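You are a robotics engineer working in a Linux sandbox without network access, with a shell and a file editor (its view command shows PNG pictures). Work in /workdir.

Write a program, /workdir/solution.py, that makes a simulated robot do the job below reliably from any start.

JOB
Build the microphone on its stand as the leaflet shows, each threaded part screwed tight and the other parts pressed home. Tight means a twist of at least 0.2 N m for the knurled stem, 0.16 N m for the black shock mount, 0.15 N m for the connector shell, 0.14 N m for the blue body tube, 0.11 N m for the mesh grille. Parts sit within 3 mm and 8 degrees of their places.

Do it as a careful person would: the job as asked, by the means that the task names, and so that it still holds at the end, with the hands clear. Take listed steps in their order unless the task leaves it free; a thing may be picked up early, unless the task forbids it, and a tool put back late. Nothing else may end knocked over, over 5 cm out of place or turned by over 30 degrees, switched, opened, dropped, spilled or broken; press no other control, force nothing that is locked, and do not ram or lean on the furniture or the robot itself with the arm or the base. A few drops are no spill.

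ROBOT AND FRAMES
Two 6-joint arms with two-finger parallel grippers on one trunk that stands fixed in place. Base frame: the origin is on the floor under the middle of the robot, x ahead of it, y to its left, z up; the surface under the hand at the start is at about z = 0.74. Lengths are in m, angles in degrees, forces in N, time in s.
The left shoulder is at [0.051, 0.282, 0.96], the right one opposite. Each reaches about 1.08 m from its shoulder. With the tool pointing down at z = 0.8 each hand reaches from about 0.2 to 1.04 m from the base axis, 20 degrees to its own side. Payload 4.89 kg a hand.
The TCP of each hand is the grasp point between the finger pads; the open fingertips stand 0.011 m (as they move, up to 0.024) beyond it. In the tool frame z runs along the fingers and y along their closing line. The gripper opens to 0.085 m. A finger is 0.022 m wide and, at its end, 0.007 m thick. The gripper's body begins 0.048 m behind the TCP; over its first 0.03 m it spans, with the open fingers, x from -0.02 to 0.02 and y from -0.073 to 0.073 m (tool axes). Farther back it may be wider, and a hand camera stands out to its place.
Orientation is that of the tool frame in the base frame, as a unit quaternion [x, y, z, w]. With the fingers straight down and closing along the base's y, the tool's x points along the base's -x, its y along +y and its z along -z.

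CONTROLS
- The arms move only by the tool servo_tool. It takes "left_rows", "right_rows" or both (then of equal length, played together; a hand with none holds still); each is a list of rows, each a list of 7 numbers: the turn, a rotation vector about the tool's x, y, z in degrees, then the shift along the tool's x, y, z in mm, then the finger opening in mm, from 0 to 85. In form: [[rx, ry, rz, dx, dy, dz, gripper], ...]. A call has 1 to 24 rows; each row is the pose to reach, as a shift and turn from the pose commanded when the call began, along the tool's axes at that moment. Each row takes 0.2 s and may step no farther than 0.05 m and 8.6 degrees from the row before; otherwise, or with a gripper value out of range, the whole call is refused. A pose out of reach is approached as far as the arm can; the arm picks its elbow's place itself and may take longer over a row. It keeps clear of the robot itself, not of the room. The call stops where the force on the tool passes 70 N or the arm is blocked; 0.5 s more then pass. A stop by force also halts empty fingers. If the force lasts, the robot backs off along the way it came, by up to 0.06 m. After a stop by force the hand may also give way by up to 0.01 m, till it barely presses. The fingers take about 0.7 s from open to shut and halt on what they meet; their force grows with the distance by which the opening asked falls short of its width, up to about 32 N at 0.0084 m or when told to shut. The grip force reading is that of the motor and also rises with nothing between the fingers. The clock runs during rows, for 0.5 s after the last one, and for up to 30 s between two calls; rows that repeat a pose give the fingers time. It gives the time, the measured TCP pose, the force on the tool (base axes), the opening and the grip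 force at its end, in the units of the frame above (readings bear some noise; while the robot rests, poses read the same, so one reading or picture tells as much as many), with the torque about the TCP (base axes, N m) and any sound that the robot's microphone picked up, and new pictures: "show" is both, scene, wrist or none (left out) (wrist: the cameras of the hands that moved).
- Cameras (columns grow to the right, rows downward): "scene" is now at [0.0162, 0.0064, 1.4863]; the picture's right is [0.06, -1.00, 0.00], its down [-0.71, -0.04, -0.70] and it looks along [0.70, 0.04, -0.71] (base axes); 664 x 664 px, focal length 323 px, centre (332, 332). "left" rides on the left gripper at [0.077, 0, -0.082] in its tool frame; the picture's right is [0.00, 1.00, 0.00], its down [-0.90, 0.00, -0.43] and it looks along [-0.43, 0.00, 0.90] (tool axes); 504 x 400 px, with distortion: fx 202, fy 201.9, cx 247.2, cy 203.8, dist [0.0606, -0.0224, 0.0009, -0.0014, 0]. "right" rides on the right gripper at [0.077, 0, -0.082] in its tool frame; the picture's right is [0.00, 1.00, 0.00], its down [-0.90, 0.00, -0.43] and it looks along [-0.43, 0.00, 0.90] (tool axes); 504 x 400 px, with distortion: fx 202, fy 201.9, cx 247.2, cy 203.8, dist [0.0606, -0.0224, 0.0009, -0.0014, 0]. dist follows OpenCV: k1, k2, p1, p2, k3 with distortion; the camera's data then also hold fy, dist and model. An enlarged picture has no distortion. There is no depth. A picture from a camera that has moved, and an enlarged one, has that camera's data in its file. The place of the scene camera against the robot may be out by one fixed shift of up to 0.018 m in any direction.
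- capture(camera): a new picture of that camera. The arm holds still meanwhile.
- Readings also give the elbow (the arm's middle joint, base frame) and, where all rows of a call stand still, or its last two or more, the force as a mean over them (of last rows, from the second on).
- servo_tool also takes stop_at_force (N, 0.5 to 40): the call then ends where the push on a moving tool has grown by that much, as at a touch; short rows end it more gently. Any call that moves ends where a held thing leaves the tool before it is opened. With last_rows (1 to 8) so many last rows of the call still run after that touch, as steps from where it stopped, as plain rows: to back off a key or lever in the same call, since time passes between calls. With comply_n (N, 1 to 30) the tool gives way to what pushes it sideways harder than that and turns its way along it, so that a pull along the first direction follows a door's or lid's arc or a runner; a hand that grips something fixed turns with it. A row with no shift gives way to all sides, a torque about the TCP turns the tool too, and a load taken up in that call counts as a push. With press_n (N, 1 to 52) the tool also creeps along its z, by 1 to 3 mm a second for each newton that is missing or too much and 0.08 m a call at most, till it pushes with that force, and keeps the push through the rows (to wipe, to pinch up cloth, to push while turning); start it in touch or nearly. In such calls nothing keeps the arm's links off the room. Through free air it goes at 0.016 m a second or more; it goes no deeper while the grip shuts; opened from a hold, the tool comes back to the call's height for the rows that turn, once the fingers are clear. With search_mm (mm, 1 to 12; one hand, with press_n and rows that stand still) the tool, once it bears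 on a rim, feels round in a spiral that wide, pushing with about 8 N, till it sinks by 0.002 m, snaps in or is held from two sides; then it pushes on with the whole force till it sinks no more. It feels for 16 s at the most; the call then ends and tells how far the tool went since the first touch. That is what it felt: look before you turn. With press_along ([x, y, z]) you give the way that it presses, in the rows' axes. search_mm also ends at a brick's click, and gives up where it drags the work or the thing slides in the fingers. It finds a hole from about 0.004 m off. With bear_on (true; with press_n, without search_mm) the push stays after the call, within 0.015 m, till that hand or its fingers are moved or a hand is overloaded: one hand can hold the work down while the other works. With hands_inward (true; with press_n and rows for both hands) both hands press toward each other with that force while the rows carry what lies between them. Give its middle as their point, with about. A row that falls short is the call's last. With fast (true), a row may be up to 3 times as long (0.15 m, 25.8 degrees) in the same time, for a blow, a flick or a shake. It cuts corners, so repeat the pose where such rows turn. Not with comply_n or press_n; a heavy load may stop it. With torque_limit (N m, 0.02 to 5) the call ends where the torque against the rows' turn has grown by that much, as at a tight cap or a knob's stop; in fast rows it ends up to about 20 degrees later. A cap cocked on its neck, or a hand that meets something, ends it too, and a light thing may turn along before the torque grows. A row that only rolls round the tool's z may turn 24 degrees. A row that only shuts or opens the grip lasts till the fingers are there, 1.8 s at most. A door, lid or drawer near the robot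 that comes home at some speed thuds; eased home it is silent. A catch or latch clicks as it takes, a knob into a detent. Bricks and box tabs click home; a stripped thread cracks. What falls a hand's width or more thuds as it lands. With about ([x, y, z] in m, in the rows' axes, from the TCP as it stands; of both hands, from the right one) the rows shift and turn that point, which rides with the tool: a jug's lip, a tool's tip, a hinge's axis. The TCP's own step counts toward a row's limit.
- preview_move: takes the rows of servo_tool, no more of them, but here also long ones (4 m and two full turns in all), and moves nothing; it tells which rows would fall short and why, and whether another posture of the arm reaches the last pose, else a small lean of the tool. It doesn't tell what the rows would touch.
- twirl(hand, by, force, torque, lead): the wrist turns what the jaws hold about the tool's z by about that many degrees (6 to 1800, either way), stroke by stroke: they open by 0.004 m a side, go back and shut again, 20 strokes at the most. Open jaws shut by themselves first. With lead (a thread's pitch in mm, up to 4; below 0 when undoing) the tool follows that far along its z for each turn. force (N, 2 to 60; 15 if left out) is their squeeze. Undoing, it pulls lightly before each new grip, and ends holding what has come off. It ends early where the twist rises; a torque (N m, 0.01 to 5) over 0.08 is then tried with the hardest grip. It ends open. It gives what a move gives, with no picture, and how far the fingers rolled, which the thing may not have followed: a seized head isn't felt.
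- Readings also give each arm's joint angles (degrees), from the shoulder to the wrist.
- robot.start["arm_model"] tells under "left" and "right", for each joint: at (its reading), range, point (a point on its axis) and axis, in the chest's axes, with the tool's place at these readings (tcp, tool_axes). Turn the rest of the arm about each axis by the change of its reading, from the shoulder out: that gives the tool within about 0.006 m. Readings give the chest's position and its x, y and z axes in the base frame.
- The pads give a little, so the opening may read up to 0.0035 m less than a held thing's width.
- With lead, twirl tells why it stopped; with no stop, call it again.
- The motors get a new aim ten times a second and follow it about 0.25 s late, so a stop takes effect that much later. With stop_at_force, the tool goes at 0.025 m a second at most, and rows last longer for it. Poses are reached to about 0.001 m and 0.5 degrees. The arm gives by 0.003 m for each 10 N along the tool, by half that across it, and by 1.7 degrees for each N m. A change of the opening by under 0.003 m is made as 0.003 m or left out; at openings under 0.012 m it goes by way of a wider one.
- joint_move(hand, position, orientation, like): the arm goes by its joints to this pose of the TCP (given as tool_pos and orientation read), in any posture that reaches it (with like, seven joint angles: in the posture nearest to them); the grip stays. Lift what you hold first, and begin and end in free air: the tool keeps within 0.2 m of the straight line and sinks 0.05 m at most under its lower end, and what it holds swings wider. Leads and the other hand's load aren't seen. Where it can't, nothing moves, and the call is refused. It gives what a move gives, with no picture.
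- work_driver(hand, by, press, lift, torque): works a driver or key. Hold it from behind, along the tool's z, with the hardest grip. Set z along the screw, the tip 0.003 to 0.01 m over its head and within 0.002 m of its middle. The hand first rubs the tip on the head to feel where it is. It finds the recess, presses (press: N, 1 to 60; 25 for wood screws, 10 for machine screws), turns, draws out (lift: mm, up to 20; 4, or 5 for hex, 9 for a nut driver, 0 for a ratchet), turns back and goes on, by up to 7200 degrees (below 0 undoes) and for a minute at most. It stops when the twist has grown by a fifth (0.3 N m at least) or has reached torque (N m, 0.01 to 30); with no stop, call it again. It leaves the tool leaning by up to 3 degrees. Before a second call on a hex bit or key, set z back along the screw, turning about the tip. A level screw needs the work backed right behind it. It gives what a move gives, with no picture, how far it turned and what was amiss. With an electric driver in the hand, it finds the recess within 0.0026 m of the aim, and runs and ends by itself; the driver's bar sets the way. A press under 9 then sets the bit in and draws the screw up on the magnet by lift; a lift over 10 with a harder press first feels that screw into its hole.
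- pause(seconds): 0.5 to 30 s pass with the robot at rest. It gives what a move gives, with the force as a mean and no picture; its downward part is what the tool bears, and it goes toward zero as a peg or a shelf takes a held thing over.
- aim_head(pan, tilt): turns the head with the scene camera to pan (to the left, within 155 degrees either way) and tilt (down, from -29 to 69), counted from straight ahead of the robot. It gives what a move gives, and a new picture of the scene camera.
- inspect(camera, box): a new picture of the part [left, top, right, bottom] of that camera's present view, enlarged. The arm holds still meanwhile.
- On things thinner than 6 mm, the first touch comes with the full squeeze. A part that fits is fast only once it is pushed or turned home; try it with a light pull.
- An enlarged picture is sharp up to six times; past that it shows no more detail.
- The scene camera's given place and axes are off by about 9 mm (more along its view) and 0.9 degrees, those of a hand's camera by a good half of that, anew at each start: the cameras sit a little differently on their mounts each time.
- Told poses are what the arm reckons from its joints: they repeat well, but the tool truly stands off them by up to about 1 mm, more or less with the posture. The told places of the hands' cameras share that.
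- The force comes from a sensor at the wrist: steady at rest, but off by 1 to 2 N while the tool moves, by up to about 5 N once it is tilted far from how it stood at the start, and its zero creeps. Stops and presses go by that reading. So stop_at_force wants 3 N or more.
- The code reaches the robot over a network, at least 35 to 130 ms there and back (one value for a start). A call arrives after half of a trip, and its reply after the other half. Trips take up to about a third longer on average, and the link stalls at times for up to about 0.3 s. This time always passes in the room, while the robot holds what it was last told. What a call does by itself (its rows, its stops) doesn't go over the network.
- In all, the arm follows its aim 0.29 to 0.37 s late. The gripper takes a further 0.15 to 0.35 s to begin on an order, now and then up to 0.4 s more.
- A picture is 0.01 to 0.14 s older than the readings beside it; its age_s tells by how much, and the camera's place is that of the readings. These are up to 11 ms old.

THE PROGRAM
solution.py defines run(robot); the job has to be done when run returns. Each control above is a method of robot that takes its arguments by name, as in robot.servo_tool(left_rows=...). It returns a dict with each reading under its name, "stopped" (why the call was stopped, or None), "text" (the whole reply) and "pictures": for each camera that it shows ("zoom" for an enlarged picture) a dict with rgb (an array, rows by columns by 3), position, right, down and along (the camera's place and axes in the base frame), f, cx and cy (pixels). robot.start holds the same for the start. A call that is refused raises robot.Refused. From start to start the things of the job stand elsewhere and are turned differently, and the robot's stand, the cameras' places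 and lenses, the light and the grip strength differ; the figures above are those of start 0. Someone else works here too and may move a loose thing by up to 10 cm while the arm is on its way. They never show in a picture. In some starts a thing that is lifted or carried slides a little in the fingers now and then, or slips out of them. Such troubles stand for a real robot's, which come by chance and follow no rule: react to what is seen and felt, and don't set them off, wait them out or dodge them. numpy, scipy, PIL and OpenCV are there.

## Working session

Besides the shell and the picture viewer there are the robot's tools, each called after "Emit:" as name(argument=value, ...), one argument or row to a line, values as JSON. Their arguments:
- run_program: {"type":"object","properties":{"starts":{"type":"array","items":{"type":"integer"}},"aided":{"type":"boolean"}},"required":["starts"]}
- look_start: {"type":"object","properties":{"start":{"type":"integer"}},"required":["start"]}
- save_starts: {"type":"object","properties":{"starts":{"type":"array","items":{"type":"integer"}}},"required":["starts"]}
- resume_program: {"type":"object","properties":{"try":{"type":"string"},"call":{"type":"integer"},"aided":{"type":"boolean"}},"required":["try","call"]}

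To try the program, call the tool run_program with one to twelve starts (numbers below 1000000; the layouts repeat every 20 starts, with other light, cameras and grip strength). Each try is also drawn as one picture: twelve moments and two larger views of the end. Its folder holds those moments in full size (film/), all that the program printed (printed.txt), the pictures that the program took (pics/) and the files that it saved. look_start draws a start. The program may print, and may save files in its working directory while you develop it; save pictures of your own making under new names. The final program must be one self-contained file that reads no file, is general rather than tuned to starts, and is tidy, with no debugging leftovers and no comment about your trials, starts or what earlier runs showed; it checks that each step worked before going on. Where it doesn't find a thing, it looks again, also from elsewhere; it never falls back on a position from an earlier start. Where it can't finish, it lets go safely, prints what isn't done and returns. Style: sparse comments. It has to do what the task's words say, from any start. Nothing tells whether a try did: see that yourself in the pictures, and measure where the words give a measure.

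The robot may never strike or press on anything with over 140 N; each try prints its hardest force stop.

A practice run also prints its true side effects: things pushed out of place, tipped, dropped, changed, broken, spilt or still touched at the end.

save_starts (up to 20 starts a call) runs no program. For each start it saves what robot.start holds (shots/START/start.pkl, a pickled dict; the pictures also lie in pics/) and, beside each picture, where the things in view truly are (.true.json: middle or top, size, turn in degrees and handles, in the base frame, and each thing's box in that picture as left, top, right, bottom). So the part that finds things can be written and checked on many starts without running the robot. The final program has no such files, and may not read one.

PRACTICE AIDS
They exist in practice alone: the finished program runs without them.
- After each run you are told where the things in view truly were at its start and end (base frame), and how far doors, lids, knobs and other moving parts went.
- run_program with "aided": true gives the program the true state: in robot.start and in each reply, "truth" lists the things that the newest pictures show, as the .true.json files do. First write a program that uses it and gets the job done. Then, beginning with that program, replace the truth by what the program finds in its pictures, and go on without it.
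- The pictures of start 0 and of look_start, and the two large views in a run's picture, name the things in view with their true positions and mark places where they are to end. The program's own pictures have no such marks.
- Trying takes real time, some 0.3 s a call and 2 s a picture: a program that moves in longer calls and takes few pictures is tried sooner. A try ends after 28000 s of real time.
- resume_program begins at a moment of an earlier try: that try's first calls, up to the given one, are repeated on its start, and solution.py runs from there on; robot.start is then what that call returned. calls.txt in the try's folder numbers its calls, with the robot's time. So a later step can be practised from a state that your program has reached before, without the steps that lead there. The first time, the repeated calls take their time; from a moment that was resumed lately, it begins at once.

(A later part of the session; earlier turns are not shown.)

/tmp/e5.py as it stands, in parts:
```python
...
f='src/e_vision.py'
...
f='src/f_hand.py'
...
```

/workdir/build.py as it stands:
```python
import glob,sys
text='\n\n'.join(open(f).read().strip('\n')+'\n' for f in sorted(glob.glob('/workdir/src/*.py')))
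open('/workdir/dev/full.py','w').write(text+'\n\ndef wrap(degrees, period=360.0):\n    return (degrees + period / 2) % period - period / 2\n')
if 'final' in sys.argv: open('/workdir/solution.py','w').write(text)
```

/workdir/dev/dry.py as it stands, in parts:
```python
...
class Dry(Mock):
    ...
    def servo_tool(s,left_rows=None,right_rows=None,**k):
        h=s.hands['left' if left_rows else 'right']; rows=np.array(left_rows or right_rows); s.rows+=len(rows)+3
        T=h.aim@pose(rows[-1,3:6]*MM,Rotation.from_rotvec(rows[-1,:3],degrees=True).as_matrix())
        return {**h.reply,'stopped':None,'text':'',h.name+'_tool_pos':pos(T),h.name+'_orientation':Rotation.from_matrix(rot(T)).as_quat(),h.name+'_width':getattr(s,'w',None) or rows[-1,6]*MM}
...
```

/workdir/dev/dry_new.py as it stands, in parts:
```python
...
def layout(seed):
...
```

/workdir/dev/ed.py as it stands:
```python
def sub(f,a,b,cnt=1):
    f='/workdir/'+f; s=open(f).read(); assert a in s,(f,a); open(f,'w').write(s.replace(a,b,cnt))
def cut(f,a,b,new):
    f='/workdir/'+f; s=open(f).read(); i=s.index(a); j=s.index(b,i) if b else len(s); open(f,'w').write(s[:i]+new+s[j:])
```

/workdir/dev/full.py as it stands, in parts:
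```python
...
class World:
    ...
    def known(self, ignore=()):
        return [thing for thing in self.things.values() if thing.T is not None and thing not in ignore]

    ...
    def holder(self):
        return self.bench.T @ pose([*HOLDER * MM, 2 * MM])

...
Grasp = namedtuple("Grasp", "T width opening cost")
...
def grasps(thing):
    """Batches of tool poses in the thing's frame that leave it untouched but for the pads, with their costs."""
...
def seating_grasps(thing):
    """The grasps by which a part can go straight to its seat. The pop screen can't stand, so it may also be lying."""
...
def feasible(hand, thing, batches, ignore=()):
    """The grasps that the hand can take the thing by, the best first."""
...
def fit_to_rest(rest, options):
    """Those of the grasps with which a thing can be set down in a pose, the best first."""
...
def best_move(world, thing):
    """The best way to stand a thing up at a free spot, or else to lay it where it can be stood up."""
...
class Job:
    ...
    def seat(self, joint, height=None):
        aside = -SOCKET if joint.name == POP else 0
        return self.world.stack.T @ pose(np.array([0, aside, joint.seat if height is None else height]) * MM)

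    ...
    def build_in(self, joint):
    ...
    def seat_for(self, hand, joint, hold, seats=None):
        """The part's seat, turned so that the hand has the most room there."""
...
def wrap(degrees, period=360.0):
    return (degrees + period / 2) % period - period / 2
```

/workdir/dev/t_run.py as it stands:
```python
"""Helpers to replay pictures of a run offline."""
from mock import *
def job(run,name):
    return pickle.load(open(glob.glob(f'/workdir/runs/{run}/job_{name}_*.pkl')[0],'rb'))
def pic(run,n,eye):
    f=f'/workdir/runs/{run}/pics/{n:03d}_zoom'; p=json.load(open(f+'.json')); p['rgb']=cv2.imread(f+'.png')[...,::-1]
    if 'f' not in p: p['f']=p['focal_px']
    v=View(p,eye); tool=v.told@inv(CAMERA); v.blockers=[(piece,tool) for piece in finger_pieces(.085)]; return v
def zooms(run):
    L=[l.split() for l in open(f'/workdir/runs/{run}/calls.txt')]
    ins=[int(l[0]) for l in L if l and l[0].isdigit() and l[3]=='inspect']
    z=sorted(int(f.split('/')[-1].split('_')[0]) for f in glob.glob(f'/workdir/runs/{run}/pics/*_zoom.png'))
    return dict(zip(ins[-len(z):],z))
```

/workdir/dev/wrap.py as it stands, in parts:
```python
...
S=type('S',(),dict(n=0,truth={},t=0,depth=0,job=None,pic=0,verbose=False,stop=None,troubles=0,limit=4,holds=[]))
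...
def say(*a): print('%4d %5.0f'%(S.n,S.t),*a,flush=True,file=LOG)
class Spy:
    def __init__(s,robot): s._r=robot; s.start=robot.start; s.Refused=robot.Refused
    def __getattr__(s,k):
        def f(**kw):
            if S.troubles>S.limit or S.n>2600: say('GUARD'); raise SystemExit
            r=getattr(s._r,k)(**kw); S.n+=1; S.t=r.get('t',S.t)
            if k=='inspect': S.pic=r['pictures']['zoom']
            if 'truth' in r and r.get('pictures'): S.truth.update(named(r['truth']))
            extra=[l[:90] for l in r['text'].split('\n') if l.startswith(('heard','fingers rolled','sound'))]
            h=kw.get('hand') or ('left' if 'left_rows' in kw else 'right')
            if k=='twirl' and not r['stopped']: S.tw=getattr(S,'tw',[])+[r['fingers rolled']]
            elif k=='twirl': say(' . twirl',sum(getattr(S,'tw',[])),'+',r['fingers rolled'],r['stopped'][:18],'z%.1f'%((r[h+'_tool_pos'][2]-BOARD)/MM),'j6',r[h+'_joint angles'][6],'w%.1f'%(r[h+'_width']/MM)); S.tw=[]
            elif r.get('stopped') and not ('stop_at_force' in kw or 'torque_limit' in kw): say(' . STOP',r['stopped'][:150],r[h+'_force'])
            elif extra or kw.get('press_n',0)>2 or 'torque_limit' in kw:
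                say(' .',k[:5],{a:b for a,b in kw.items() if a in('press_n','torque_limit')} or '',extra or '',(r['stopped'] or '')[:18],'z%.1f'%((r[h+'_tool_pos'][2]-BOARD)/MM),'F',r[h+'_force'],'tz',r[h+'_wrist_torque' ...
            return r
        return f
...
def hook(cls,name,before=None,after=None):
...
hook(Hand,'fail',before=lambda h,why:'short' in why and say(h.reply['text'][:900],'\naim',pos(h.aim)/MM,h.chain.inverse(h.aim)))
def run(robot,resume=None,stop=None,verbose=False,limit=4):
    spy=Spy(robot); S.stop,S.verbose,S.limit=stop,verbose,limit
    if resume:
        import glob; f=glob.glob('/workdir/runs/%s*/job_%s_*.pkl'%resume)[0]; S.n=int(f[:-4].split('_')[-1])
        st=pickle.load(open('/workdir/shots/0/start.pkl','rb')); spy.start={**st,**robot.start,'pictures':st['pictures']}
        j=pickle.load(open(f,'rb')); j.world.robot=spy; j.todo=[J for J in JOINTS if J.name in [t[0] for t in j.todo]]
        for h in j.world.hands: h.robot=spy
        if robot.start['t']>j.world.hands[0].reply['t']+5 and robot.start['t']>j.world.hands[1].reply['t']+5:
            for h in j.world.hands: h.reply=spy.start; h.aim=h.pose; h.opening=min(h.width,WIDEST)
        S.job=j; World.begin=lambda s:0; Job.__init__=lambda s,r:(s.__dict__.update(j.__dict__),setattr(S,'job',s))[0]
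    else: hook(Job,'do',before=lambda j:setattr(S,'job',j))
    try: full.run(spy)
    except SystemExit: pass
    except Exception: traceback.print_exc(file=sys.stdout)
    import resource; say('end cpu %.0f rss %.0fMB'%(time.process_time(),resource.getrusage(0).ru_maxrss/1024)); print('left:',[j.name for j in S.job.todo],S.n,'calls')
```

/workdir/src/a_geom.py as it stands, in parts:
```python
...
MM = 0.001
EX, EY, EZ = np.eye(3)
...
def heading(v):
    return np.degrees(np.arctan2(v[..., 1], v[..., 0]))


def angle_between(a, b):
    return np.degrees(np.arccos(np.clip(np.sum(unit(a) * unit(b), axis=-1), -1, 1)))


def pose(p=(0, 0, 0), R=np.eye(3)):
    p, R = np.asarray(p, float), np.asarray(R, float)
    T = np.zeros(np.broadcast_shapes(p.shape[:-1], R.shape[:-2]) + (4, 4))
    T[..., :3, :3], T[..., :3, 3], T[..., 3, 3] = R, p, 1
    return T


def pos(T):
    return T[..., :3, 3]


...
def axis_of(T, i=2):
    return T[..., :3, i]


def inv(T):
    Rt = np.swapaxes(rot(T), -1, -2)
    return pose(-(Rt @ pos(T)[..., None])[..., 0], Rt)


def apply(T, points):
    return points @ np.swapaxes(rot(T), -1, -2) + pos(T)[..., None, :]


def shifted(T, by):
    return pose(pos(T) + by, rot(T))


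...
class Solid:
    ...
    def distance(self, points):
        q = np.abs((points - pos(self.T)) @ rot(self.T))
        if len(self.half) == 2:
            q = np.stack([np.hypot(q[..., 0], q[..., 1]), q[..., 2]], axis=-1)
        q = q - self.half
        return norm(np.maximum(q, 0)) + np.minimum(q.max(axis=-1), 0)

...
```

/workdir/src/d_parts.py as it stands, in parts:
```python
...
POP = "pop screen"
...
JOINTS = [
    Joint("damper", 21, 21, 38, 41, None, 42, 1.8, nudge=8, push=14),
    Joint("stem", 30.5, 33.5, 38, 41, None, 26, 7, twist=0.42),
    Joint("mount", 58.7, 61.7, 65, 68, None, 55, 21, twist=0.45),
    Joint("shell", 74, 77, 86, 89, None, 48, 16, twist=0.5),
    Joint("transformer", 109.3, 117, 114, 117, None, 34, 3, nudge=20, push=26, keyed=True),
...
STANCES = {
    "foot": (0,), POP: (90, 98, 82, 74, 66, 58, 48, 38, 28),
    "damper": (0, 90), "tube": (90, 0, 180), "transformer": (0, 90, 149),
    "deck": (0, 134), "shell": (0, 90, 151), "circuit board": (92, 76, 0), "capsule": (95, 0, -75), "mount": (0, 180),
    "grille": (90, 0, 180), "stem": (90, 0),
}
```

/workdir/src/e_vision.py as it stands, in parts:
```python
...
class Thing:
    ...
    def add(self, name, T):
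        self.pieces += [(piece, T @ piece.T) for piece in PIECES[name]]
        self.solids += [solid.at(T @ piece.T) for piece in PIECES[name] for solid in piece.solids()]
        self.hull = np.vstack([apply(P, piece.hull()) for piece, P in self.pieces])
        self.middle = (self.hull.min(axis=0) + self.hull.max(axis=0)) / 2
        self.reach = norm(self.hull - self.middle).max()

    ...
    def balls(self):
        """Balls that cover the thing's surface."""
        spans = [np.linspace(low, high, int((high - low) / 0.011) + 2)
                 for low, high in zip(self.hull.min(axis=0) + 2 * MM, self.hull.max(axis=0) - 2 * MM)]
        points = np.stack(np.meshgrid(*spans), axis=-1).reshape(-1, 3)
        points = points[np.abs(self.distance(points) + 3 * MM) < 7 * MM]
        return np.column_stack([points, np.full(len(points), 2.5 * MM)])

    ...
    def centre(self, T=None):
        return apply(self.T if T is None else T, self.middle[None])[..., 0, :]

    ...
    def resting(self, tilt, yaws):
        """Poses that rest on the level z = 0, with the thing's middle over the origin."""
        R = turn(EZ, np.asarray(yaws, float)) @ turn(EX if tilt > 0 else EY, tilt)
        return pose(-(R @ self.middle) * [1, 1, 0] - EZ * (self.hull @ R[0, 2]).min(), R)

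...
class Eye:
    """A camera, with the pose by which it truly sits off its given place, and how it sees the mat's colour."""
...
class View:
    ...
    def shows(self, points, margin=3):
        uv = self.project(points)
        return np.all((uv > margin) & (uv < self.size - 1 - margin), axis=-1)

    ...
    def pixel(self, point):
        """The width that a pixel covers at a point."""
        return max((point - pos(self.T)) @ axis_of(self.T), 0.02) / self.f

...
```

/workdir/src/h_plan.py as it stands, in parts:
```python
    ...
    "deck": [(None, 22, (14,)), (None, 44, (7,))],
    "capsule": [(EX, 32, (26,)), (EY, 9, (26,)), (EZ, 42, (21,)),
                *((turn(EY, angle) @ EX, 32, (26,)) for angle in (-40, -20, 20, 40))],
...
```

```bash
cd /workdir/dev; export OMP_NUM_THREADS=1; cat > dry_stance.py <<'EOF'
"""Dry run of a step with its part in an unusual stance."""
from dry_new import *
seed=int(sys.argv[1])
for k,J in enumerate(JOINTS[:-1]):
  for tilt in STANCES[J.name][1:]:
    if len(sys.argv)>2 and J.name[:4] not in sys.argv[2:]: continue
    if tilt==0: continue
    seed+=1; j=layout(seed); out=dry.out=[]; t0=time.time(); W=j.world; rng=np.random.default_rng(seed); th=W.things[J.name]; th.T=None
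    for K in JOINTS[:k]: W.stack.add(K.name,inv(W.stack.T)@j.seat(K)); del W.things[K.name]
    while True:
        T=W.bench.T@shifted(th.resting(tilt,[rng.uniform(0,360)])[0],[rng.uniform(-.3,.3),rng.uniform(-.22,.0),0])
        if W.distance(apply(T,th.balls[:,:3])).min()>.01: th.T=T; break
    try: j.build_in(J)
    except Exception as e:
        out.append('FAIL %r %s'%(e,[f.name for f in traceback.extract_tb(e.__traceback__)[2:]]))
    print(seed,J.name,tilt,' '.join(out),'%.0fs'%(time.time()-t0),flush=True)
EOF
timeout 560 python dry_stance.py 3000; grep -c . /tmp/dn2.txt; grep FAIL /tmp/dn2.txt; grep -l "slipped" /workdir/runs/0[456]*/log.txt | while read f; do echo $f $(grep "slipped" $f | cut -c1-80); done
```

```text
3001 damper 90 damp^l(3.9 40>49 w42) 6s
3002 mount 180 FAIL Trouble('no hand can get at the mount') ['prepare', 'next_move'] 0s
3003 shell 90 shel^l(2.3 49>40 w48) 4s
3004 shell 151 shel~l(4.7 30>30 w48) shel^l(2.2 40>49 w48) 10s
3005 transformer 90 tran~l(5.1 10>10 w34) tran^r(3.4 49>40 w34) 11s
3006 transformer 149 tran~l(7.6 8>49 w34) tran^l(3.3 40>49 w34) 9s
3007 circuit board 76 circ^r(2.9 26>49 w30) 5s
3008 tube 180 tube~l(5.9 49>40 w47) tube^l(2.3 39>50 w47) 20s
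3009 deck 134 FAIL Trouble('no hand can get at the deck') ['prepare', 'next_move'] 4s
3010 capsule -75 FAIL Trouble('no hand can get at the capsule') ['prepare', 'next_move'] 3s
3011 grille 180 gril~r(6.2 59>33 w50) gril^r(2.3 40>49 w50) 21s
8
/workdir/runs/045_start18/log.txt 164 327 !! in touch the stem slipped out of the fingers ['touch', 'servo', 'f
/workdir/runs/045_start3/log.txt 159 337 !! in build_in the stem slipped out of the fingers ['build_in', 'mate
/workdir/runs/050_start0/log.txt 334 738 !! in touch the mount slipped out of the fingers ['touch', 'servo', ' 367 790 !! in build_in the mount slipped out of the fingers ['build_in', 'mat 583 1306 !! in touch the transformer slipped out of the fingers ['touch', 'ser
/workdir/runs/059_start310/log.txt 1188 2491 !! in fail the pop screen slipped out of the fingers ['fail']
/workdir/runs/059_start311/log.txt 374 865 !! in fail the shell slipped out of the fingers ['fail']
/workdir/runs/061_start322/log.txt 80 205 !! in fail the circuit board slipped out of the fingers ['fail'] 230 910 !! in fail the tube slipped out of the fingers ['fail']
/workdir/runs/065_start345/log.txt 283 645 !! in fail the mount slipped out of the fingers ['fail']
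```

```bash
cd /workdir/dev; export OMP_NUM_THREADS=1; cat > t_caps.py <<'EOF'
from dry_new import *
for name,tilt in(('capsule',-75),('deck',134),('mount',180)):
  j=layout(3010); W=j.world; th=W.things[name]
  for t in W.known((th,W.stack)): t.T=None
  th.T=W.bench.T@shifted(th.resting(tilt,[40])[0],[.25,-.1,0]); h=W.hands[1]
  f=feasible(h,th,grasps(th)); print(name,len(f),sorted({(round(g.width/MM),int(angle_between(axis_of(th.T@g.T),-EZ))//10*10) for g in f}))
  for t in (0,15,30,45,60):
    r=fit_to_rest(np.array(shifted(th.resting(t,[0])[0],EZ*3*MM*bool(t))),f); print('  ',t,len(r),[(round(g.cost,1),g.width) for g in r[:2]])
  m=best_move(W,th); print(m and m.cost)
EOF
python t_caps.py; cat /tmp/dn2.txt | tail -n +7
```

```text
capsule 50 [(42, 10), (42, 20), (42, 30), (42, 40), (42, 50)]
   0 0 []
   15 0 []
   30 0 []
   45 0 []
   60 0 []
None
deck 322 [(44, 0), (44, 10), (44, 20), (44, 30), (44, 40), (44, 50), (44, 60)]
   0 0 []
   15 0 []
   30 2 [(np.float64(4.8), 0.044), (np.float64(5.6), 0.044)]
   45 20 [(np.float64(3.0), 0.044), (np.float64(3.5), 0.044)]
   60 58 [(np.float64(2.2), 0.044), (np.float64(2.2), 0.044)]
None
mount 0 []
   0 0 []
   15 0 []
   30 0 []
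   45 0 []
   60 0 []
None
1024 b584,34 f525,107 stem^l(3.5 30>59 w26) circ^r(4.0 42>49 w30) tube^r(2.4 39>50 w47) caps^r(4.4 45>50 w32) gril~l(4.2 10>10 w50) gril^r(2.2 39>50 w50) 75s
1026 b728,-157 f598,-152 gril^r(2.7 30>59 w50) stem^l(3.1 39>50 w26) circ^r(4.4 32>59 w30) tube^r(3.2 29>60 w47) caps^r(4.4 45>50 w32) 56s
```

```bash
cd /workdir/dev; export OMP_NUM_THREADS=1; cat > t_popseat.py <<'EOF'
from dry_new import *
for a in sys.argv[1:]:
    j=layout(int(a)); W=j.world; pop=W.things[POP]; pop.T=None
    for J in JOINTS[:-1]: W.stack.add(J.name,inv(W.stack.T)@j.seat(J)); del W.things[J.name]
    rest=pop.resting(90,[0])[0]; pop.T=rest
    G=[Grasp(T,w,w,c) for B,w,C in seating_grasps(pop) for T,c in zip(B,C)]; G=fit_to_rest(rest,G); pop.T=None
    print(a,len(G),'sock %.0f'%heading(-axis_of(W.stack.T,1)),pos(W.stack.T)[:2],sorted({int(round(angle_between(axis_of(g.T),-EZ))) for g in G}))
    for h in W.hands:
        ok=[g for g in G if j.seat_for(h,JOINTS[-1],inv(g.T)) is not None]
        print('  ',h.name,sorted({(int(round(angle_between(axis_of(g.T),-EZ))),int(apply(g.T,np.array([[0,0,.015]]))[0,2]/MM/10)*10) for g in ok}))
EOF
python t_popseat.py 2004 2016 2021 2022 2020 2000
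```

```text
2004 8 sock 18 [0.514 0.055] [30, 40, 50, 60]
   left [(30, 110), (30, 140), (40, 110), (40, 130), (50, 110), (50, 130)]
   right [(30, 110), (30, 140)]
2016 8 sock 4 [ 0.587 -0.138] [30, 40, 50, 60]
   left []
   right [(30, 140)]
2021 8 sock -4 [ 0.689 -0.021] [30, 40, 50, 60]
   left []
   right []
2022 8 sock -163 [ 0.388 -0.189] [30, 40, 50, 60]
   left []
   right []
2020 8 sock 7 [ 0.582 -0.053] [30, 40, 50, 60]
   left [(30, 110), (30, 140)]
   right [(30, 110), (30, 140)]
2000 8 sock -31 [ 0.588 -0.012] [30, 40, 50, 60]
   left []
   right [(30, 110), (30, 140), (40, 130)]
```

```bash
cd /workdir/dev; export OMP_NUM_THREADS=1; cat /tmp/dn2.txt | tail -n +9; cat > t_holder.py <<'EOF'
from t_run import *
import glob
run='065_start349'; j=job(run,'popscreen'); W=j.world; H=W.holder(); out=[]
for f in sorted(glob.glob(f'/workdir/runs/{run}/pics/*_zoom.json')):
    n=int(f.split('/')[-1].split('_')[0]); v=pic(run,n,Eye())
    p=pos(H)+EZ*.01
    if v.shows(p[None],30)[0]: out.append((v.pixel(p),n))
print([(round(a/MM,2),n) for a,n in out])
EOF
python t_holder.py; grep -n "popscreen\|pop screen" ../runs/059_start310/log.txt | cut -c1-180; ls ../runs/059_start310/film ../runs/060_start31*/ -d; ls -d ../runs/*310*
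```

```text
1028 b655,-124 f612,-117 stem^l(3.1 49>40 w26) circ~r(5.7 18>18 w30) circ^r(3.3 42>49 w30) tube~r(4.3 20>20 w47) tube^r(2.3 40>49 w47) caps^r(4.3 45>49 w32) gril^r(2.7 49>40 w50) 65s
[(np.float64(0.79), 10), (np.float64(1.37), 25), (np.float64(2.2), 43), (np.float64(1.38), 64), (np.float64(0.71), 1089), (np.float64(0.7), 1093), (np.float64(0.44), 1101), (np.float64(0.61), 546), (np.float64(0.24), 741), (np.float64(0.27), 745), (np.float64(0.25), 754), (np.float64(0.44), 945), (np.float64(0.39), 956)]
188: 998  2165 ===== pop screen cpu 123
192:1020  2212 upright pop screen m[0.65 0.5 ] err [ 0.41  0.17 -0.15] tilt 0/0 yaw 0.2 over seat [330.74 -21.03]
193:1028  2225 took pop screen w11.6 f 36.7 marks 381 err [-0.82  0.15 -0.25] tilt 0/0 yaw -0.1
202:1059  2261    pop screen lost
213:1098  2327    pop screen lost
224:1137  2393    pop screen lost
235:1177  2457    pop screen lost
240:1188  2491 !! in fail the pop screen slipped out of the fingers ['fail']
../runs/059_start310/film
../runs/060_start312/
../runs/060_start314/
../runs/060_start316/
../runs/060_start317/
../runs/059_start310
```

```bash
cd /workdir/dev; sed -n 188,260p ../runs/059_start310/log.txt | cut -c1-160; ls ../runs | awk -F_ '{print $1}' | uniq -c | tail -22 | tr '\n' ' '; cat mont.py; grep -l "blade" ../runs/*/log.txt | xargs grep -c "took pop screen w9\|took pop screen w8" | grep -v ":0"
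```

```text
 998  2165 ===== pop screen cpu 123
1005  2178 stack right m[0.7  0.68] err [-0.15 -0.04] yaw 0.0
1005  2178 foot right err [-0.15 -0.04] yaw -0.0
1013  2196 stack right m[0.55 0.45] err [-0.05 -0.65] yaw 0.2
1020  2212 upright pop screen m[0.65 0.5 ] err [ 0.41  0.17 -0.15] tilt 0/0 yaw 0.2 over seat [330.74 -21.03]
1028  2225 took pop screen w11.6 f 36.7 marks 381 err [-0.82  0.15 -0.25] tilt 0/0 yaw -0.1
1032  2232   hover m[0.58] [ 0.27 -0.48 -0.  ]
1034  2234   hold 0.70/0.73 err [-0.45  0.07  4.85] tilt 0/0 yaw -0.0
1036  2235    blade m[0.]
1038  2236    foot m[0.75]
1038  2236   blade [ 0.65 -0.07 -0.  ] err [-0.83  0.67  4.85] tilt 0/0 yaw -0.0
1047  2249   hop [0.3  0.64 4.58] S [ 0.3 -0.2  1.5]
1049  2250   hold 0.86/0.86 err [-0.5   0.5   4.85] tilt 0/0 yaw 0.5
1049  2250 !! in build_in the part met something above its place ['build_in', 'mate']
1059  2261    pop screen lost
1059  2261 surveyed; missing []
1066  2278 stack left m[0.73 0.64] err [-0.35 -0.89] yaw -0.3
1066  2278 foot left err [-0.34 -0.89] yaw -0.3
1072  2297   hover m[0.56] [ 0.4   0.11 -0.  ]
1074  2299   SLID 0.84/0.91 [0.01 0.   3.6 ] 0.0 err [ 0.89 -0.47  5.06] tilt 0/0 yaw -0.4
1076  2300    blade m[0.38]
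1078  2301    foot m[0.71]
1078  2301   blade [5.19 6.55 3.63] err [-3.66 -7.47  5.06] tilt 0/0 yaw -0.4
1087  2311   hold 0.63/0.64 err [-4.17 -7.53  4.92] tilt 0/0 yaw 0.1
1087  2311 !! in build_in the part met something above its place ['build_in', 'mate']
1098  2327    pop screen lost
1098  2327 surveyed; missing []
1105  2344 stack left m[0.72 0.64] err [-0.41 -0.97] yaw -0.2
1105  2344 foot left err [-0.41 -0.97] yaw -0.2
1111  2363   hover m[0.56] [ 0.34  0.1  -0.  ]
1113  2365   hold 0.98/0.98 err [-3.9  -7.08  4.79] tilt 0/1 yaw -0.0
1115  2366    blade m[0.]
1117  2367    foot m[0.71]
1117  2367   blade [ 0.23  0.14 -0.  ] err [-3.96 -7.35  4.79] tilt 0/1 yaw -0.0
1126  2377   hold 0.22/0.24 err [-3.6  -8.24  5.04] tilt 0/0 yaw -0.0
1126  2377 !! in build_in the part met something above its place ['build_in', 'mate']
1137  2393    pop screen lost
1137  2393 surveyed; missing []
1144  2410 stack left m[0.65 0.65] err [-0.42 -0.82] yaw -0.2
1144  2410 foot left err [-0.42 -0.82] yaw -0.2
1150  2427   hover m[0.57] [ 0.36 -0.17 -0.  ]
1152  2428   hold 0.31/0.32 err [-6.03 -4.71 13.76] tilt 0/1 yaw -0.2
1154  2430    blade m[0.]
1156  2431    foot m[0.71]
1156  2431   blade [ 0.04  0.14 -0.  ] err [-6.14 -4.79 13.76] tilt 0/1 yaw -0.2
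1166  2442   hold 0.18/0.20 err [-5.98 -4.19 13.85] tilt 0/1 yaw -0.0
1166  2442 !! in build_in the part met something above its place ['build_in', 'mate']
1177  2457    pop screen lost
1177  2457 surveyed; missing []
1184  2475 stack left m[0.72 0.64] err [-0.29 -0.92] yaw -0.1
1184  2475 foot left err [-0.29 -0.92] yaw -0.2
1188  2491  . STOP stopped in row 11 (right hand): the held thing left the tool; the commanded pose is now the measured one [0.8, 0.4, -0.1]
1188  2491 !! in fail the pop screen slipped out of the fingers ['fail']
1188  2491 GUARD
1188  2491 end cpu 142
      4 045       1 046       1 047       1 048       1 049       4 050       1 051       1 052       1 053       1 054       1 055       1 056       4 057       4 058       4 059       4 060       4 061       8 062       1 063       1 064       6 065       6 066 import sys,glob
from PIL import Image, ImageDraw
def mont(files,cols,out,size=None,gamma=1.0):
    ims=[Image.open(f).convert('RGB') for f in files]
    w,h=size or (max(i.width for i in ims),max(i.height for i in ims))
    rows=(len(ims)+cols-1)//cols
    W=Image.new('RGB',(cols*w,rows*h))
    for k,(im,f) in enumerate(zip(ims,files)):
        if size:
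            s=min(w/im.width,h/im.height); im=im.resize((int(im.width*s),int(im.height*s)),Image.LANCZOS)
        if gamma!=1: im=im.point([int(255*(i/255)**gamma) for i in range(256)]*3)
        ImageDraw.Draw(im).text((2,2),f.split('/')[-1],fill=(255,255,0))
        W.paste(im,((k%cols)*w,(k//cols)*h))
    W.save(out)
if __name__=='__main__':
    import argparse
    a=argparse.ArgumentParser(); a.add_argument('files',nargs='+'); a.add_argument('-c',type=int,default=3); a.add_argument('-o',default='/tmp/m.png'); a.add_argument('-s',type=int,nargs=2); a.add_argument('-g',type=float,default=1.0)
    a=a.parse_args(); mont(a.files,a.c,a.o,a.s,a.g)
../runs/054_start18/log.txt:1
```

```bash
cd /workdir/dev; export OMP_NUM_THREADS=1; cat > t_holder.py <<'EOF'
from t_run import *
import glob
ims=[]
for run in [r.split('/')[-1] for r in glob.glob('/workdir/runs/06[0-5]*')]:
  try: j=job(run,'popscreen')
  except Exception: continue
  W=j.world; H=W.holder(); n0=int(glob.glob(f'/workdir/runs/{run}/job_popscreen_*')[0][:-4].split('_')[-1])
  for f in sorted(glob.glob(f'/workdir/runs/{run}/pics/*_zoom.json')):
    n=int(f.split('/')[-1].split('_')[0])
    if n<n0+28: continue
    v=pic(run,n,Eye()); p=pos(H)+EZ*.01
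    if v.shows(p[None],30)[0]: print(run,n,v.pixel(p)/MM)
EOF
python t_holder.py; ls ../runs/03[4-6]*/pics | head -60 | tr '\n' ' '; ls ../runs/054_start18/pics | tr '\n' ' '; cut -c1-170 ../runs/054_start18/log.txt
```

```text
060_start317 1105 0.6803071085000612
060_start317 1109 0.6784205082408573
060_start317 1117 0.42507504751253306
061_start321 1093 0.6969179406361175
061_start321 1097 0.7008943135381046
061_start321 1105 0.4389186567917432
061_start324 1119 0.7290274430324521
061_start324 1123 0.7317687445585345
061_start324 1131 0.4577885236450577
060_start314 1061 0.8915288504347074
060_start314 1078 0.6984783972203747
060_start314 1082 0.6972889311646854
060_start314 1091 0.43547380725642476
065_start349 1089 0.7064589111116355
065_start349 1093 0.7038356457018853
065_start349 1101 0.43793942019280524
065_start365 1112 0.7128781320703278
065_start365 1116 0.7122295400967779
065_start365 1125 0.4495180023681017
060_start312 1140 0.7006845748637486
060_start312 1145 0.7045261548989712
060_start312 1153 0.4381634606880565
060_start316 1115 0.6997165002771858
060_start316 1119 0.6980595055772706
060_start316 1127 0.4351611386434721
062_start319 1028 0.7086135367937989
062_start319 1032 0.7102925889881554
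062_start319 1040 0.44077082461060607
065_start382 1121 0.7025790151403093
065_start382 1125 0.6924439784051829
065_start382 1133 0.43693111501512616
065_start362 1113 0.8989440071010141
065_start362 1130 0.7242553007030855
065_start362 1134 0.7272906982560502
065_start362 1143 0.45156440558643895
065_start362 1170 1.0033731211785668
062_start328 1276 0.6798346410628721
062_start328 1280 0.6793171043485949
062_start328 1288 0.4227385528561411
062_start330 1100 0.7150304389750785
062_start330 1104 0.7213556852319792
062_start330 1112 0.45514422406796035
061_start320 1154 0.7210545424088867
061_start320 1158 0.7198958625685804
061_start320 1166 0.4533303214874729
062_start318 1090 0.6612828659208817
062_start318 1094 0.6611175379437713
062_start318 1102 0.41292179851817734
062_start338 1086 0.7485549163390122
062_start338 1090 0.750807241386954
062_start338 1098 0.4697391069318842
065_start345 1131 0.7000666334266186
065_start345 1135 0.6996981198640885
065_start345 1144 0.44045057291176765
../runs/034_start18/pics: 635_zoom.json 635_zoom.png 636_scene.json 636_scene.png 638_scene.json 638_scene.png 640_scene.json 640_scene.png 642_scene.json 642_scene.png 644_scene.json 644_scene.png 646_scene.json 646_scene.png 649_scene.json 649_scene.png 657_scene.json 657_scene.png 665_scene.json 665_scene.png 671_scene.json 671_scene.png 673_scene.json 673_scene.png 675_scene.json 675_scene.png 677_scene.json 677_scene.png 681_scene.json 681_scene.png 686_scene.json 686_scene.png 691_scene.json 691_scene.png 696_scene.json 696_scene.png 701_scene.json 701_scene.png 706_scene.json 706_scene.png 711_scene.json 711_scene.png 716_scene.json 716_scene.png 721_scene.json 721_scene.png 726_scene.json 726_scene.png 731_scene.json 731_scene.png 736_scene.json 736_scene.png 740_scene.json 740_scene.png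  ../runs/035_start18/pics: 747_scene.json 747_scene.png 750_scene.json 1269_zoom.json 1269_zoom.png 1272_zoom.json 1272_zoom.png 1276_zoom.json 1276_zoom.png 1279_zoom.json 1279_zoom.png 1283_zoom.json 1283_zoom.png 1286_zoom.json 1286_zoom.png 1290_zoom.json 1290_zoom.png 1298_zoom.json 1298_zoom.png 1305_scene.json 1305_scene.png 1306_zoom.json 1306_zoom.png 1307_zoom.json 1307_zoom.png 1308_zoom.json 1308_zoom.png 1309_zoom.json 1309_zoom.png 1310_zoom.json 1310_zoom.png 1311_zoom.json 1311_zoom.png 1315_zoom.json 1315_zoom.png 1319_zoom.json 1319_zoom.png 1322_zoom.json 1322_zoom.png 1326_zoom.json 1326_zoom.png 1329_zoom.json 1329_zoom.png 1333_zoom.json 1333_zoom.png 1343_zoom.json 1343_zoom.png 1348_zoom.json 1348_zoom.png 1350_zoom.json 1350_zoom.png 1352_zoom.json 1352_zoom.png 1354_zoom.json 1354_zoom.png 1456_scene.json 1456_scene.png 1457_zoom.json 1457_zoom.png 1458_zoom.json 1458_zoom.png 1459_zoom.json 1459_zoom.png 1460_zoom.json 1460_zoom.png 1461_zoom.json 1461_zoom.png 1462_zoom.json 1462_zoom.png 1465_zoom.json 1465_zoom.png 1469_zoom.json 1469_zoom.png 1200     0 ===== pop screen cpu 0
1207  2561 stack right m[0.6  0.64] err [0.84 0.69] yaw -0.3
1207  2561 foot right err [0.84 0.69] yaw -0.3
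1214  2579 stack right m[0.43 0.62] err [1.14 1.16] yaw -0.3
1221  2594 upright pop screen m[0.7  0.58] err [ 0.99  0.13 -0.46] tilt 0/0 yaw -0.1 over seat [305.71 -21.34]
1229  2605 took pop screen w11.6 f 37.8 marks 531 err [ 0.88  0.13 -0.46] tilt 0/0 yaw 0.2
1234  2617 !! in see_blade test drop ['see_blade', 'cs']
1242  2621 surveyed; missing []
1250  2650 stack right m[0.66 0.63] err [0.88 0.89] yaw 0.5
1250  2650 foot right err [0.88 0.89] yaw 0.5
1257  2667 stack right m[0.51 0.46] err [0.94 1.3 ] yaw -0.3
1264  2680 sight right pop screen m[0.69 0.7 ] [1.11 1.11] err [ 0.87  0.18 -1.  ] tilt 90/90 yaw 0.6
1274  2700 took pop screen w9.9 f 37.9 marks 360 err [ 0.66 -0.04 -1.1 ] tilt 90/90 yaw 0.7
1279  2711   hover m[0.54] [0.68 0.21 0.  ]
1281  2713   hold 0.58/0.65 err [1.59 0.34 0.51] tilt 0/1 yaw 4.9
1283  2714    blade m[0.56]
1285  2715    foot m[0.51]
1285  2715   blade [ 1.58  0.34 -1.31]
1294  2727   hop [0.56 0.28 1.02] S [ 2.8 -1.7 -1.5]
1296  2731   hop [0.04 0.23 0.94] S [ 2.6 -1.7 -1. ]
1298  2736   hop [-0.04  0.58  1.02] S [ 2.3 -1.2 -1.1]
1300  2740   hop [-0.34 -0.62  0.82] S [ 2.7 -1.7 -1. ]
1302  2744   hop [-0.04 -0.32  0.92] S [ 2.2 -1.8 -1.1]
1304  2748   hop [-0.24  0.08  1.02] S [ 2.3 -1.1 -1.5]
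1306  2753   hop [0.64 0.18 0.94] S [ 2.3 -1.8 -0.7]
1308  2757   hop [ 0.34 -1.17  0.94] S [ 2.5 -1.7 -1.4]
1310  2761   hop [-0.08 -0.62  0.79] S [ 2.3 -1.5 -1.4]
1312  2765   hop [-0.74  0.68  0.92] S [ 3.  -1.8 -1.5]
1314  2769   hop [-0.36 -0.52  0.74] S [ 2.8 -2.  -1.5]
1316  2774   hop [ 0.04 -0.52  0.84] S [ 2.7 -1.4 -1.5]
1318  2778   hop [ 0.76 -0.77  0.92] S [ 2.6 -1.6 -1.2]
1320  2782   hop [-1.78  0.13  0.89] S [ 3.3 -1.8 -1.3]
1322  2785   hop [-1.88  0.13  0.89] S [ 2.4 -1.4 -1.2]
1324  2789   hop [-1.58  0.33  0.99] S [ 2.2 -1.8 -1.8]
1326  2793   hop [-1.44  0.33  0.92] S [ 2.4 -1.7 -1.9]
1328  2797   hop [-0.74 -0.12  1.02] S [ 2.4 -1.7 -2.4]
1330  2800   hop [-0.38  1.08  1.09] S [ 2.4 -1.8 -1.3]
1332  2804   hop [-0.06  0.93  1.04] S [ 2.7 -1.6 -1.2]
1334  2809   hop [0.36 0.38 0.92] S [ 2.3 -1.6 -1.3]
1336  2812   hop [ 0.02 -0.42  1.09] S [ 3.1 -1.3 -1.3]
1338  2816   hop [ 0.12 -0.12  0.99] S [ 2.2 -1.6 -1.2]
1340  2820   hop [ 0.34 -0.07  0.84] S [ 2.6 -1.9 -1.4]
1342  2825   hop [ 0.14 -0.17  1.04] S [ 3.1 -1.9 -1.4]
1344  2829   hop [-0.28  0.38  0.99] S [ 2.5 -2.2 -2. ]
1346  2833   hop [ 0.14 -0.17  0.84] S [ 2.4 -2.1 -1.5]
1348  2837   hop [0.16 0.18 1.12] S [ 3.1 -1.9 -2.2]
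1350  2841   hop [-0.14 -0.07  0.82] S [ 2.5 -2.2 -1.5]
1352  2845   hop [0.46 0.03 0.82] S [ 2.6 -2.1 -1.5]
1354  2849   hop [-0.58  1.03  0.89] S [ 2.5 -1.5 -1.1]
1356  2853   hop [-0.28  1.23  0.99] S [ 2.3 -1.3 -1.6]
1358  2857   hop [-0.08  1.38  0.89] S [ 1.8 -1.8 -1.6]
1360  2860   hop [0.72 0.48 0.99] S [ 2.1 -1.1 -1.5]
1362  2864   hop [ 0.22 -0.57  0.79] S [ 2.4 -1.9 -2. ]
1364  2868   hop [ 0.74 -0.17  1.04] S [ 2.2 -1.8 -1.7]
1366  2873   hop [-1.36 -1.07  1.14] S [ 2.5 -1.4 -1.2]
1368  2876   hop [0.64 0.93 0.94] S [ 1.5 -1.8 -1.8]
1370  2881   hop [-0.56 -0.97  0.94] S [ 2.5 -2.3 -1.9]
1372  2885   hop [1.44 0.23 0.94] S [ 2.5 -2.2 -1.3]
1374  2888   hop [-1.04 -0.22  0.92] S [ 3.  -1.9 -1.8]
1376  2893   hop [ 0.96 -0.32  0.92] S [ 1.8 -1.1 -1.2]
1378  2897   hop [-0.78 -1.22  0.69] S [ 2.1 -1.7 -2. ]
1380  2901   hop [-1.08 -1.37  0.79] S [ 2.8 -2.2 -1.7]
1382  2905   hop [-0.24 -1.22  0.92] S [ 2.3 -1.2 -0.8]
1382  2905 !! in build_in the part found no way in ['build_in', 'mate', 'fail']
1391  2913    pop screen lost
1391  2913 surveyed; missing []
1398  2930 stack left m[0.65 0.62] err [0.02 0.55] yaw -0.8
1398  2930 foot left err [0.02 0.55] yaw -0.8
1399  2934 end cpu 24
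```

```bash
cd /workdir/runs; for r in 055* 056*; do echo == $r; grep -v " hop " $r/log.txt | cut -c1-150 | tail -22; grep -c " hop " $r/log.txt; done; cd ../dev; python mont.py ../runs/062_start318/pics/1102_zoom.png ../runs/065_start349/pics/1101_zoom.png ../runs/065_start349/pics/741_zoom.png -c 3 -g 0.6 -s 640 520
```

```text
== 055_start18
1200     0 ===== pop screen cpu 0
1207  2561 stack right m[0.61 0.64] err [0.84 0.64] yaw -0.3
1207  2561 foot right err [0.84 0.64] yaw -0.3
1214  2579 stack right m[0.42 0.62] err [0.95 1.1 ] yaw -0.3
1221  2594 upright pop screen m[0.7  0.58] err [ 1.07  0.09 -0.66] tilt 0/0 yaw -0.1 over seat [305.69 -21.53]
1229  2605 took pop screen w11.6 f 38.2 marks 531 err [ 1.08  0.09 -0.66] tilt 0/0 yaw -0.2
1234  2617 !! in see_blade test drop ['see_blade', 'cs']
1284  2797   find pop screen 1 0.38 err [263.9  -73.84 -45.  ] tilt 90/67 yaw 89.9
1284  2797    pop screen err [263.9  -73.84 -45.  ] tilt 90/67 yaw 89.9
1284  2797 surveyed; missing []
1293  2827 !! in sight the pop screen is not where it was ['sight', 'lose']
1332  2969   find pop screen 1 0.61 err [  0.22  11.2  -45.  ] tilt 90/67 yaw 6.1
1332  2969    pop screen err [  0.22  11.2  -45.  ] tilt 90/67 yaw 6.1
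1332  2969 surveyed; missing []
1339  2984 !! in sight the pop screen is not where it was ['sight', 'lose']
1376  3116   find pop screen 1 0.40 err [  0.16  10.91 -45.  ] tilt 90/67 yaw 5.9
1376  3116    pop screen err [  0.16  10.91 -45.  ] tilt 90/67 yaw 5.9
1376  3116 surveyed; missing []
1383  3132 !! in sight the pop screen is not where it was ['sight', 'lose']
1383  3132 GUARD
1383  3132 end cpu 223
0
== 056_start18
1409  3921 surveyed; missing []
1417  3963 !! in sight the pop screen is not where it was ['sight', 'lose']
1426  3979   find pop screen 6 0.59 err [151.93 165.42 855.55] tilt 28/90 yaw -10.7
1429  4014   find pop screen 1 0.46 err [269.72 225.43 766.23] tilt 82/90 yaw 65.6
1429  4014   find pop screen 6 0.51 err [332.75 196.84 766.23] tilt 82/90 yaw -13.3
1434  4058   find pop screen 6 0.51 err [332.75 196.84 766.23] tilt 82/90 yaw -13.3
1440  4102   find pop screen 6 0.51 err [332.73 196.85 766.23] tilt 82/90 yaw -13.3
1446  4148   find pop screen 6 0.38 err [377.14 158.83 781.55] tilt 74/90 yaw -21.8
1451  4189   find pop screen 6 0.51 err [332.73 196.85 766.23] tilt 82/90 yaw -13.3
1455  4226   find pop screen 6 0.51 err [332.75 196.84 766.23] tilt 82/90 yaw -13.3
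1460  4268   find pop screen 6 0.51 err [332.73 196.85 766.23] tilt 82/90 yaw -13.3
1464  4306   find pop screen 6 0.51 err [332.73 196.85 766.23] tilt 82/90 yaw -13.3
1468  4345   find pop screen 6 0.51 err [332.73 196.85 766.23] tilt 82/90 yaw -13.3
1506  4676   find pop screen 1 0.42 err [136.55 532.64 781.55] tilt 74/90 yaw -52.9
1506  4676    pop screen err [136.55 532.64 781.55] tilt 74/90 yaw -52.9
1506  4676 surveyed; missing []
1515  4728 stack left m[0.65 0.63] err [0.06 0.45] yaw -0.8
1515  4728 foot left err [0.06 0.45] yaw -0.8
1522  4745 stack left m[0.5  0.49] err [ 0.29 -0.  ] yaw -0.8
1529  4760 !! in sight the pop screen is not where it was ['sight', 'lose']
1529  4760 GUARD
1529  4760 end cpu 2569
0
```

View /tmp/m.png

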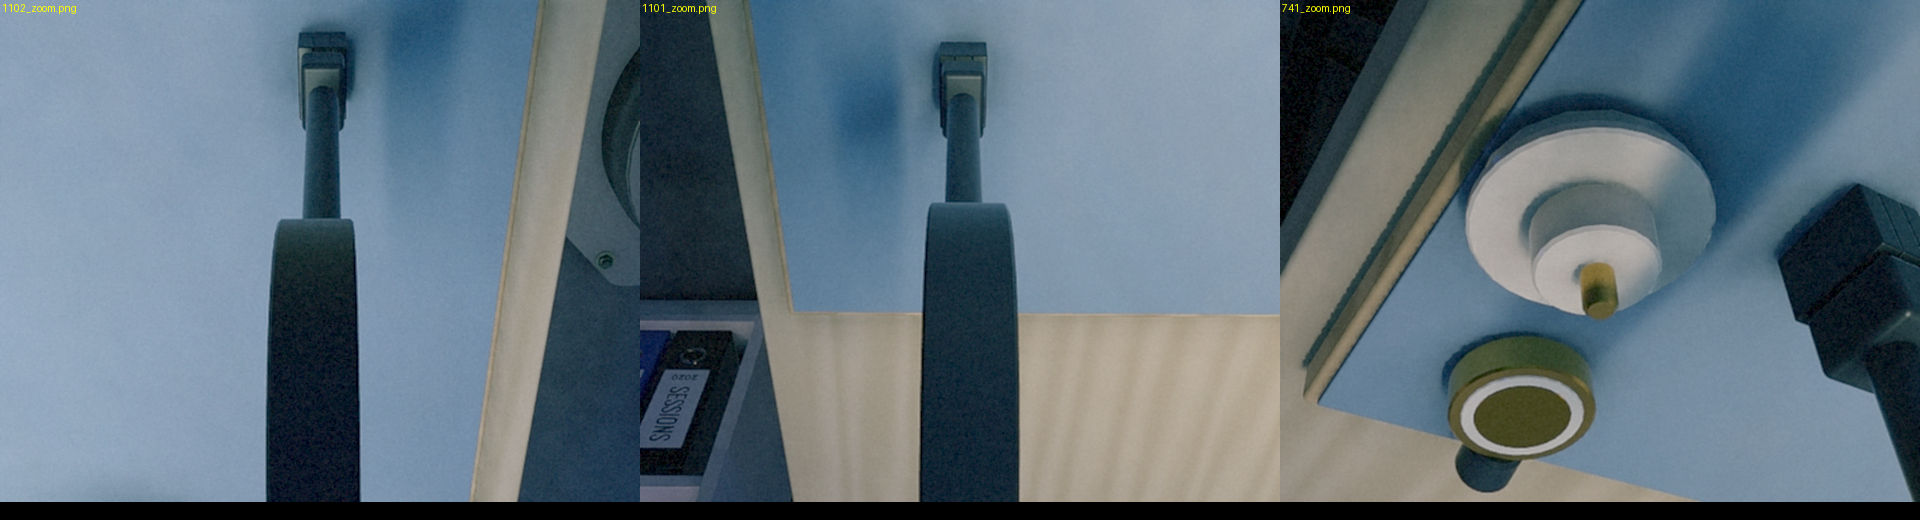

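```bash
cd /workdir/dev; export OMP_NUM_THREADS=1; cat /tmp/dn2.txt | tail -n +10; python - <<'EOF'
from ed import *
sub('dev/wrap.py','''            r=getattr(s._r,k)(**kw); S.n+=1;''','''            r=dropped(s._r,kw) if k=='servo_tool' else None
            r=r or getattr(s._r,k)(**kw); S.n+=1;''')
sub('dev/wrap.py','''class Spy:''','''S.drops={}; S.due=None; S.rng=np.random.default_rng(int(os.getcwd().split('start')[-1]) if 'start' in os.getcwd() else 0); S.chance=1
def dropped(robot,kw):
    """Opens the fingers on the way, as if the part had slipped."""
    key=[k for k in kw if k.endswith('_rows')][0]; h=S.job and [h for h in S.job.world.hands if h.name==key[:-5]][0]
    if not h or h.held is None or S.due is None or len(kw)>1 or len(kw[key])<4: return None
    rows=np.array(kw[key]); m=int(S.rng.integers(0,len(rows))); S.due=None; S.drops[h.held.name]-=1
    rows=rows[:m+3]; shut=rows[0,6]; rows[m:,6]=min(85,h.width/MM+10)
    robot.servo_tool(**{key:rows.tolist()}); r=robot.servo_tool(**{key:[[0]*6+[shut]]}); S.n+=1
    say('DROP',h.held.name,'at',apply(inv(h.world.bench.T),h.held.centre(pose(r[h.name+'_tool_pos'],Rotation.from_quat(r[h.name+'_orientation']).as_matrix())@h.hold)[None])[0]/MM)
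    return {**r,'stopped':'the held thing left the tool'}
class Spy:''')
sub('dev/wrap.py','''def run(robot,resume=None,stop=None,verbose=False,limit=4):
    spy=Spy(robot);''','''hook(Job,'take',after=lambda r,j,h,p,g:setattr(S,'due',1 if S.drops.get(p.name,0)>0 and S.rng.random()<S.chance else None))
def run(robot,resume=None,stop=None,verbose=False,limit=4,only=None,drops={},chance=1):
    S.drops,S.chance=dict(drops),chance
    if only: hook(Job,'do',before=lambda j:setattr(j,'todo',[J for J in JOINTS if J.name in only]))
    spy=Spy(robot);''')
sub('src/h_plan.py','(EY, 9, (26,)), (EZ, 42','(EY, 10, (26,)), (EZ, 42')
EOF
cd ..; python build.py; cat > solution.py <<'EOF'
import sys; sys.path.insert(0,'/workdir/dev'); import wrap
def run(robot): wrap.run(robot,only=['pop screen'],drops={'pop screen':1},limit=5)
EOF
pkill -f dry_new
```

```text
1030 b529,-36 f378,-70 gril^r(2.5 40>49 w50) stem~l(4.0 0>0 w26) stem^l(2.7 39>50 w26) circ~r(6.5 1>1 w49) circ^r(3.4 41>50 w30) tube^r(2.5 39>50 w47) deck~l(1.3 9>9 w22) caps~l(4.7 4>4 w32) caps^r(3.6 45>50 w32) 87s
```

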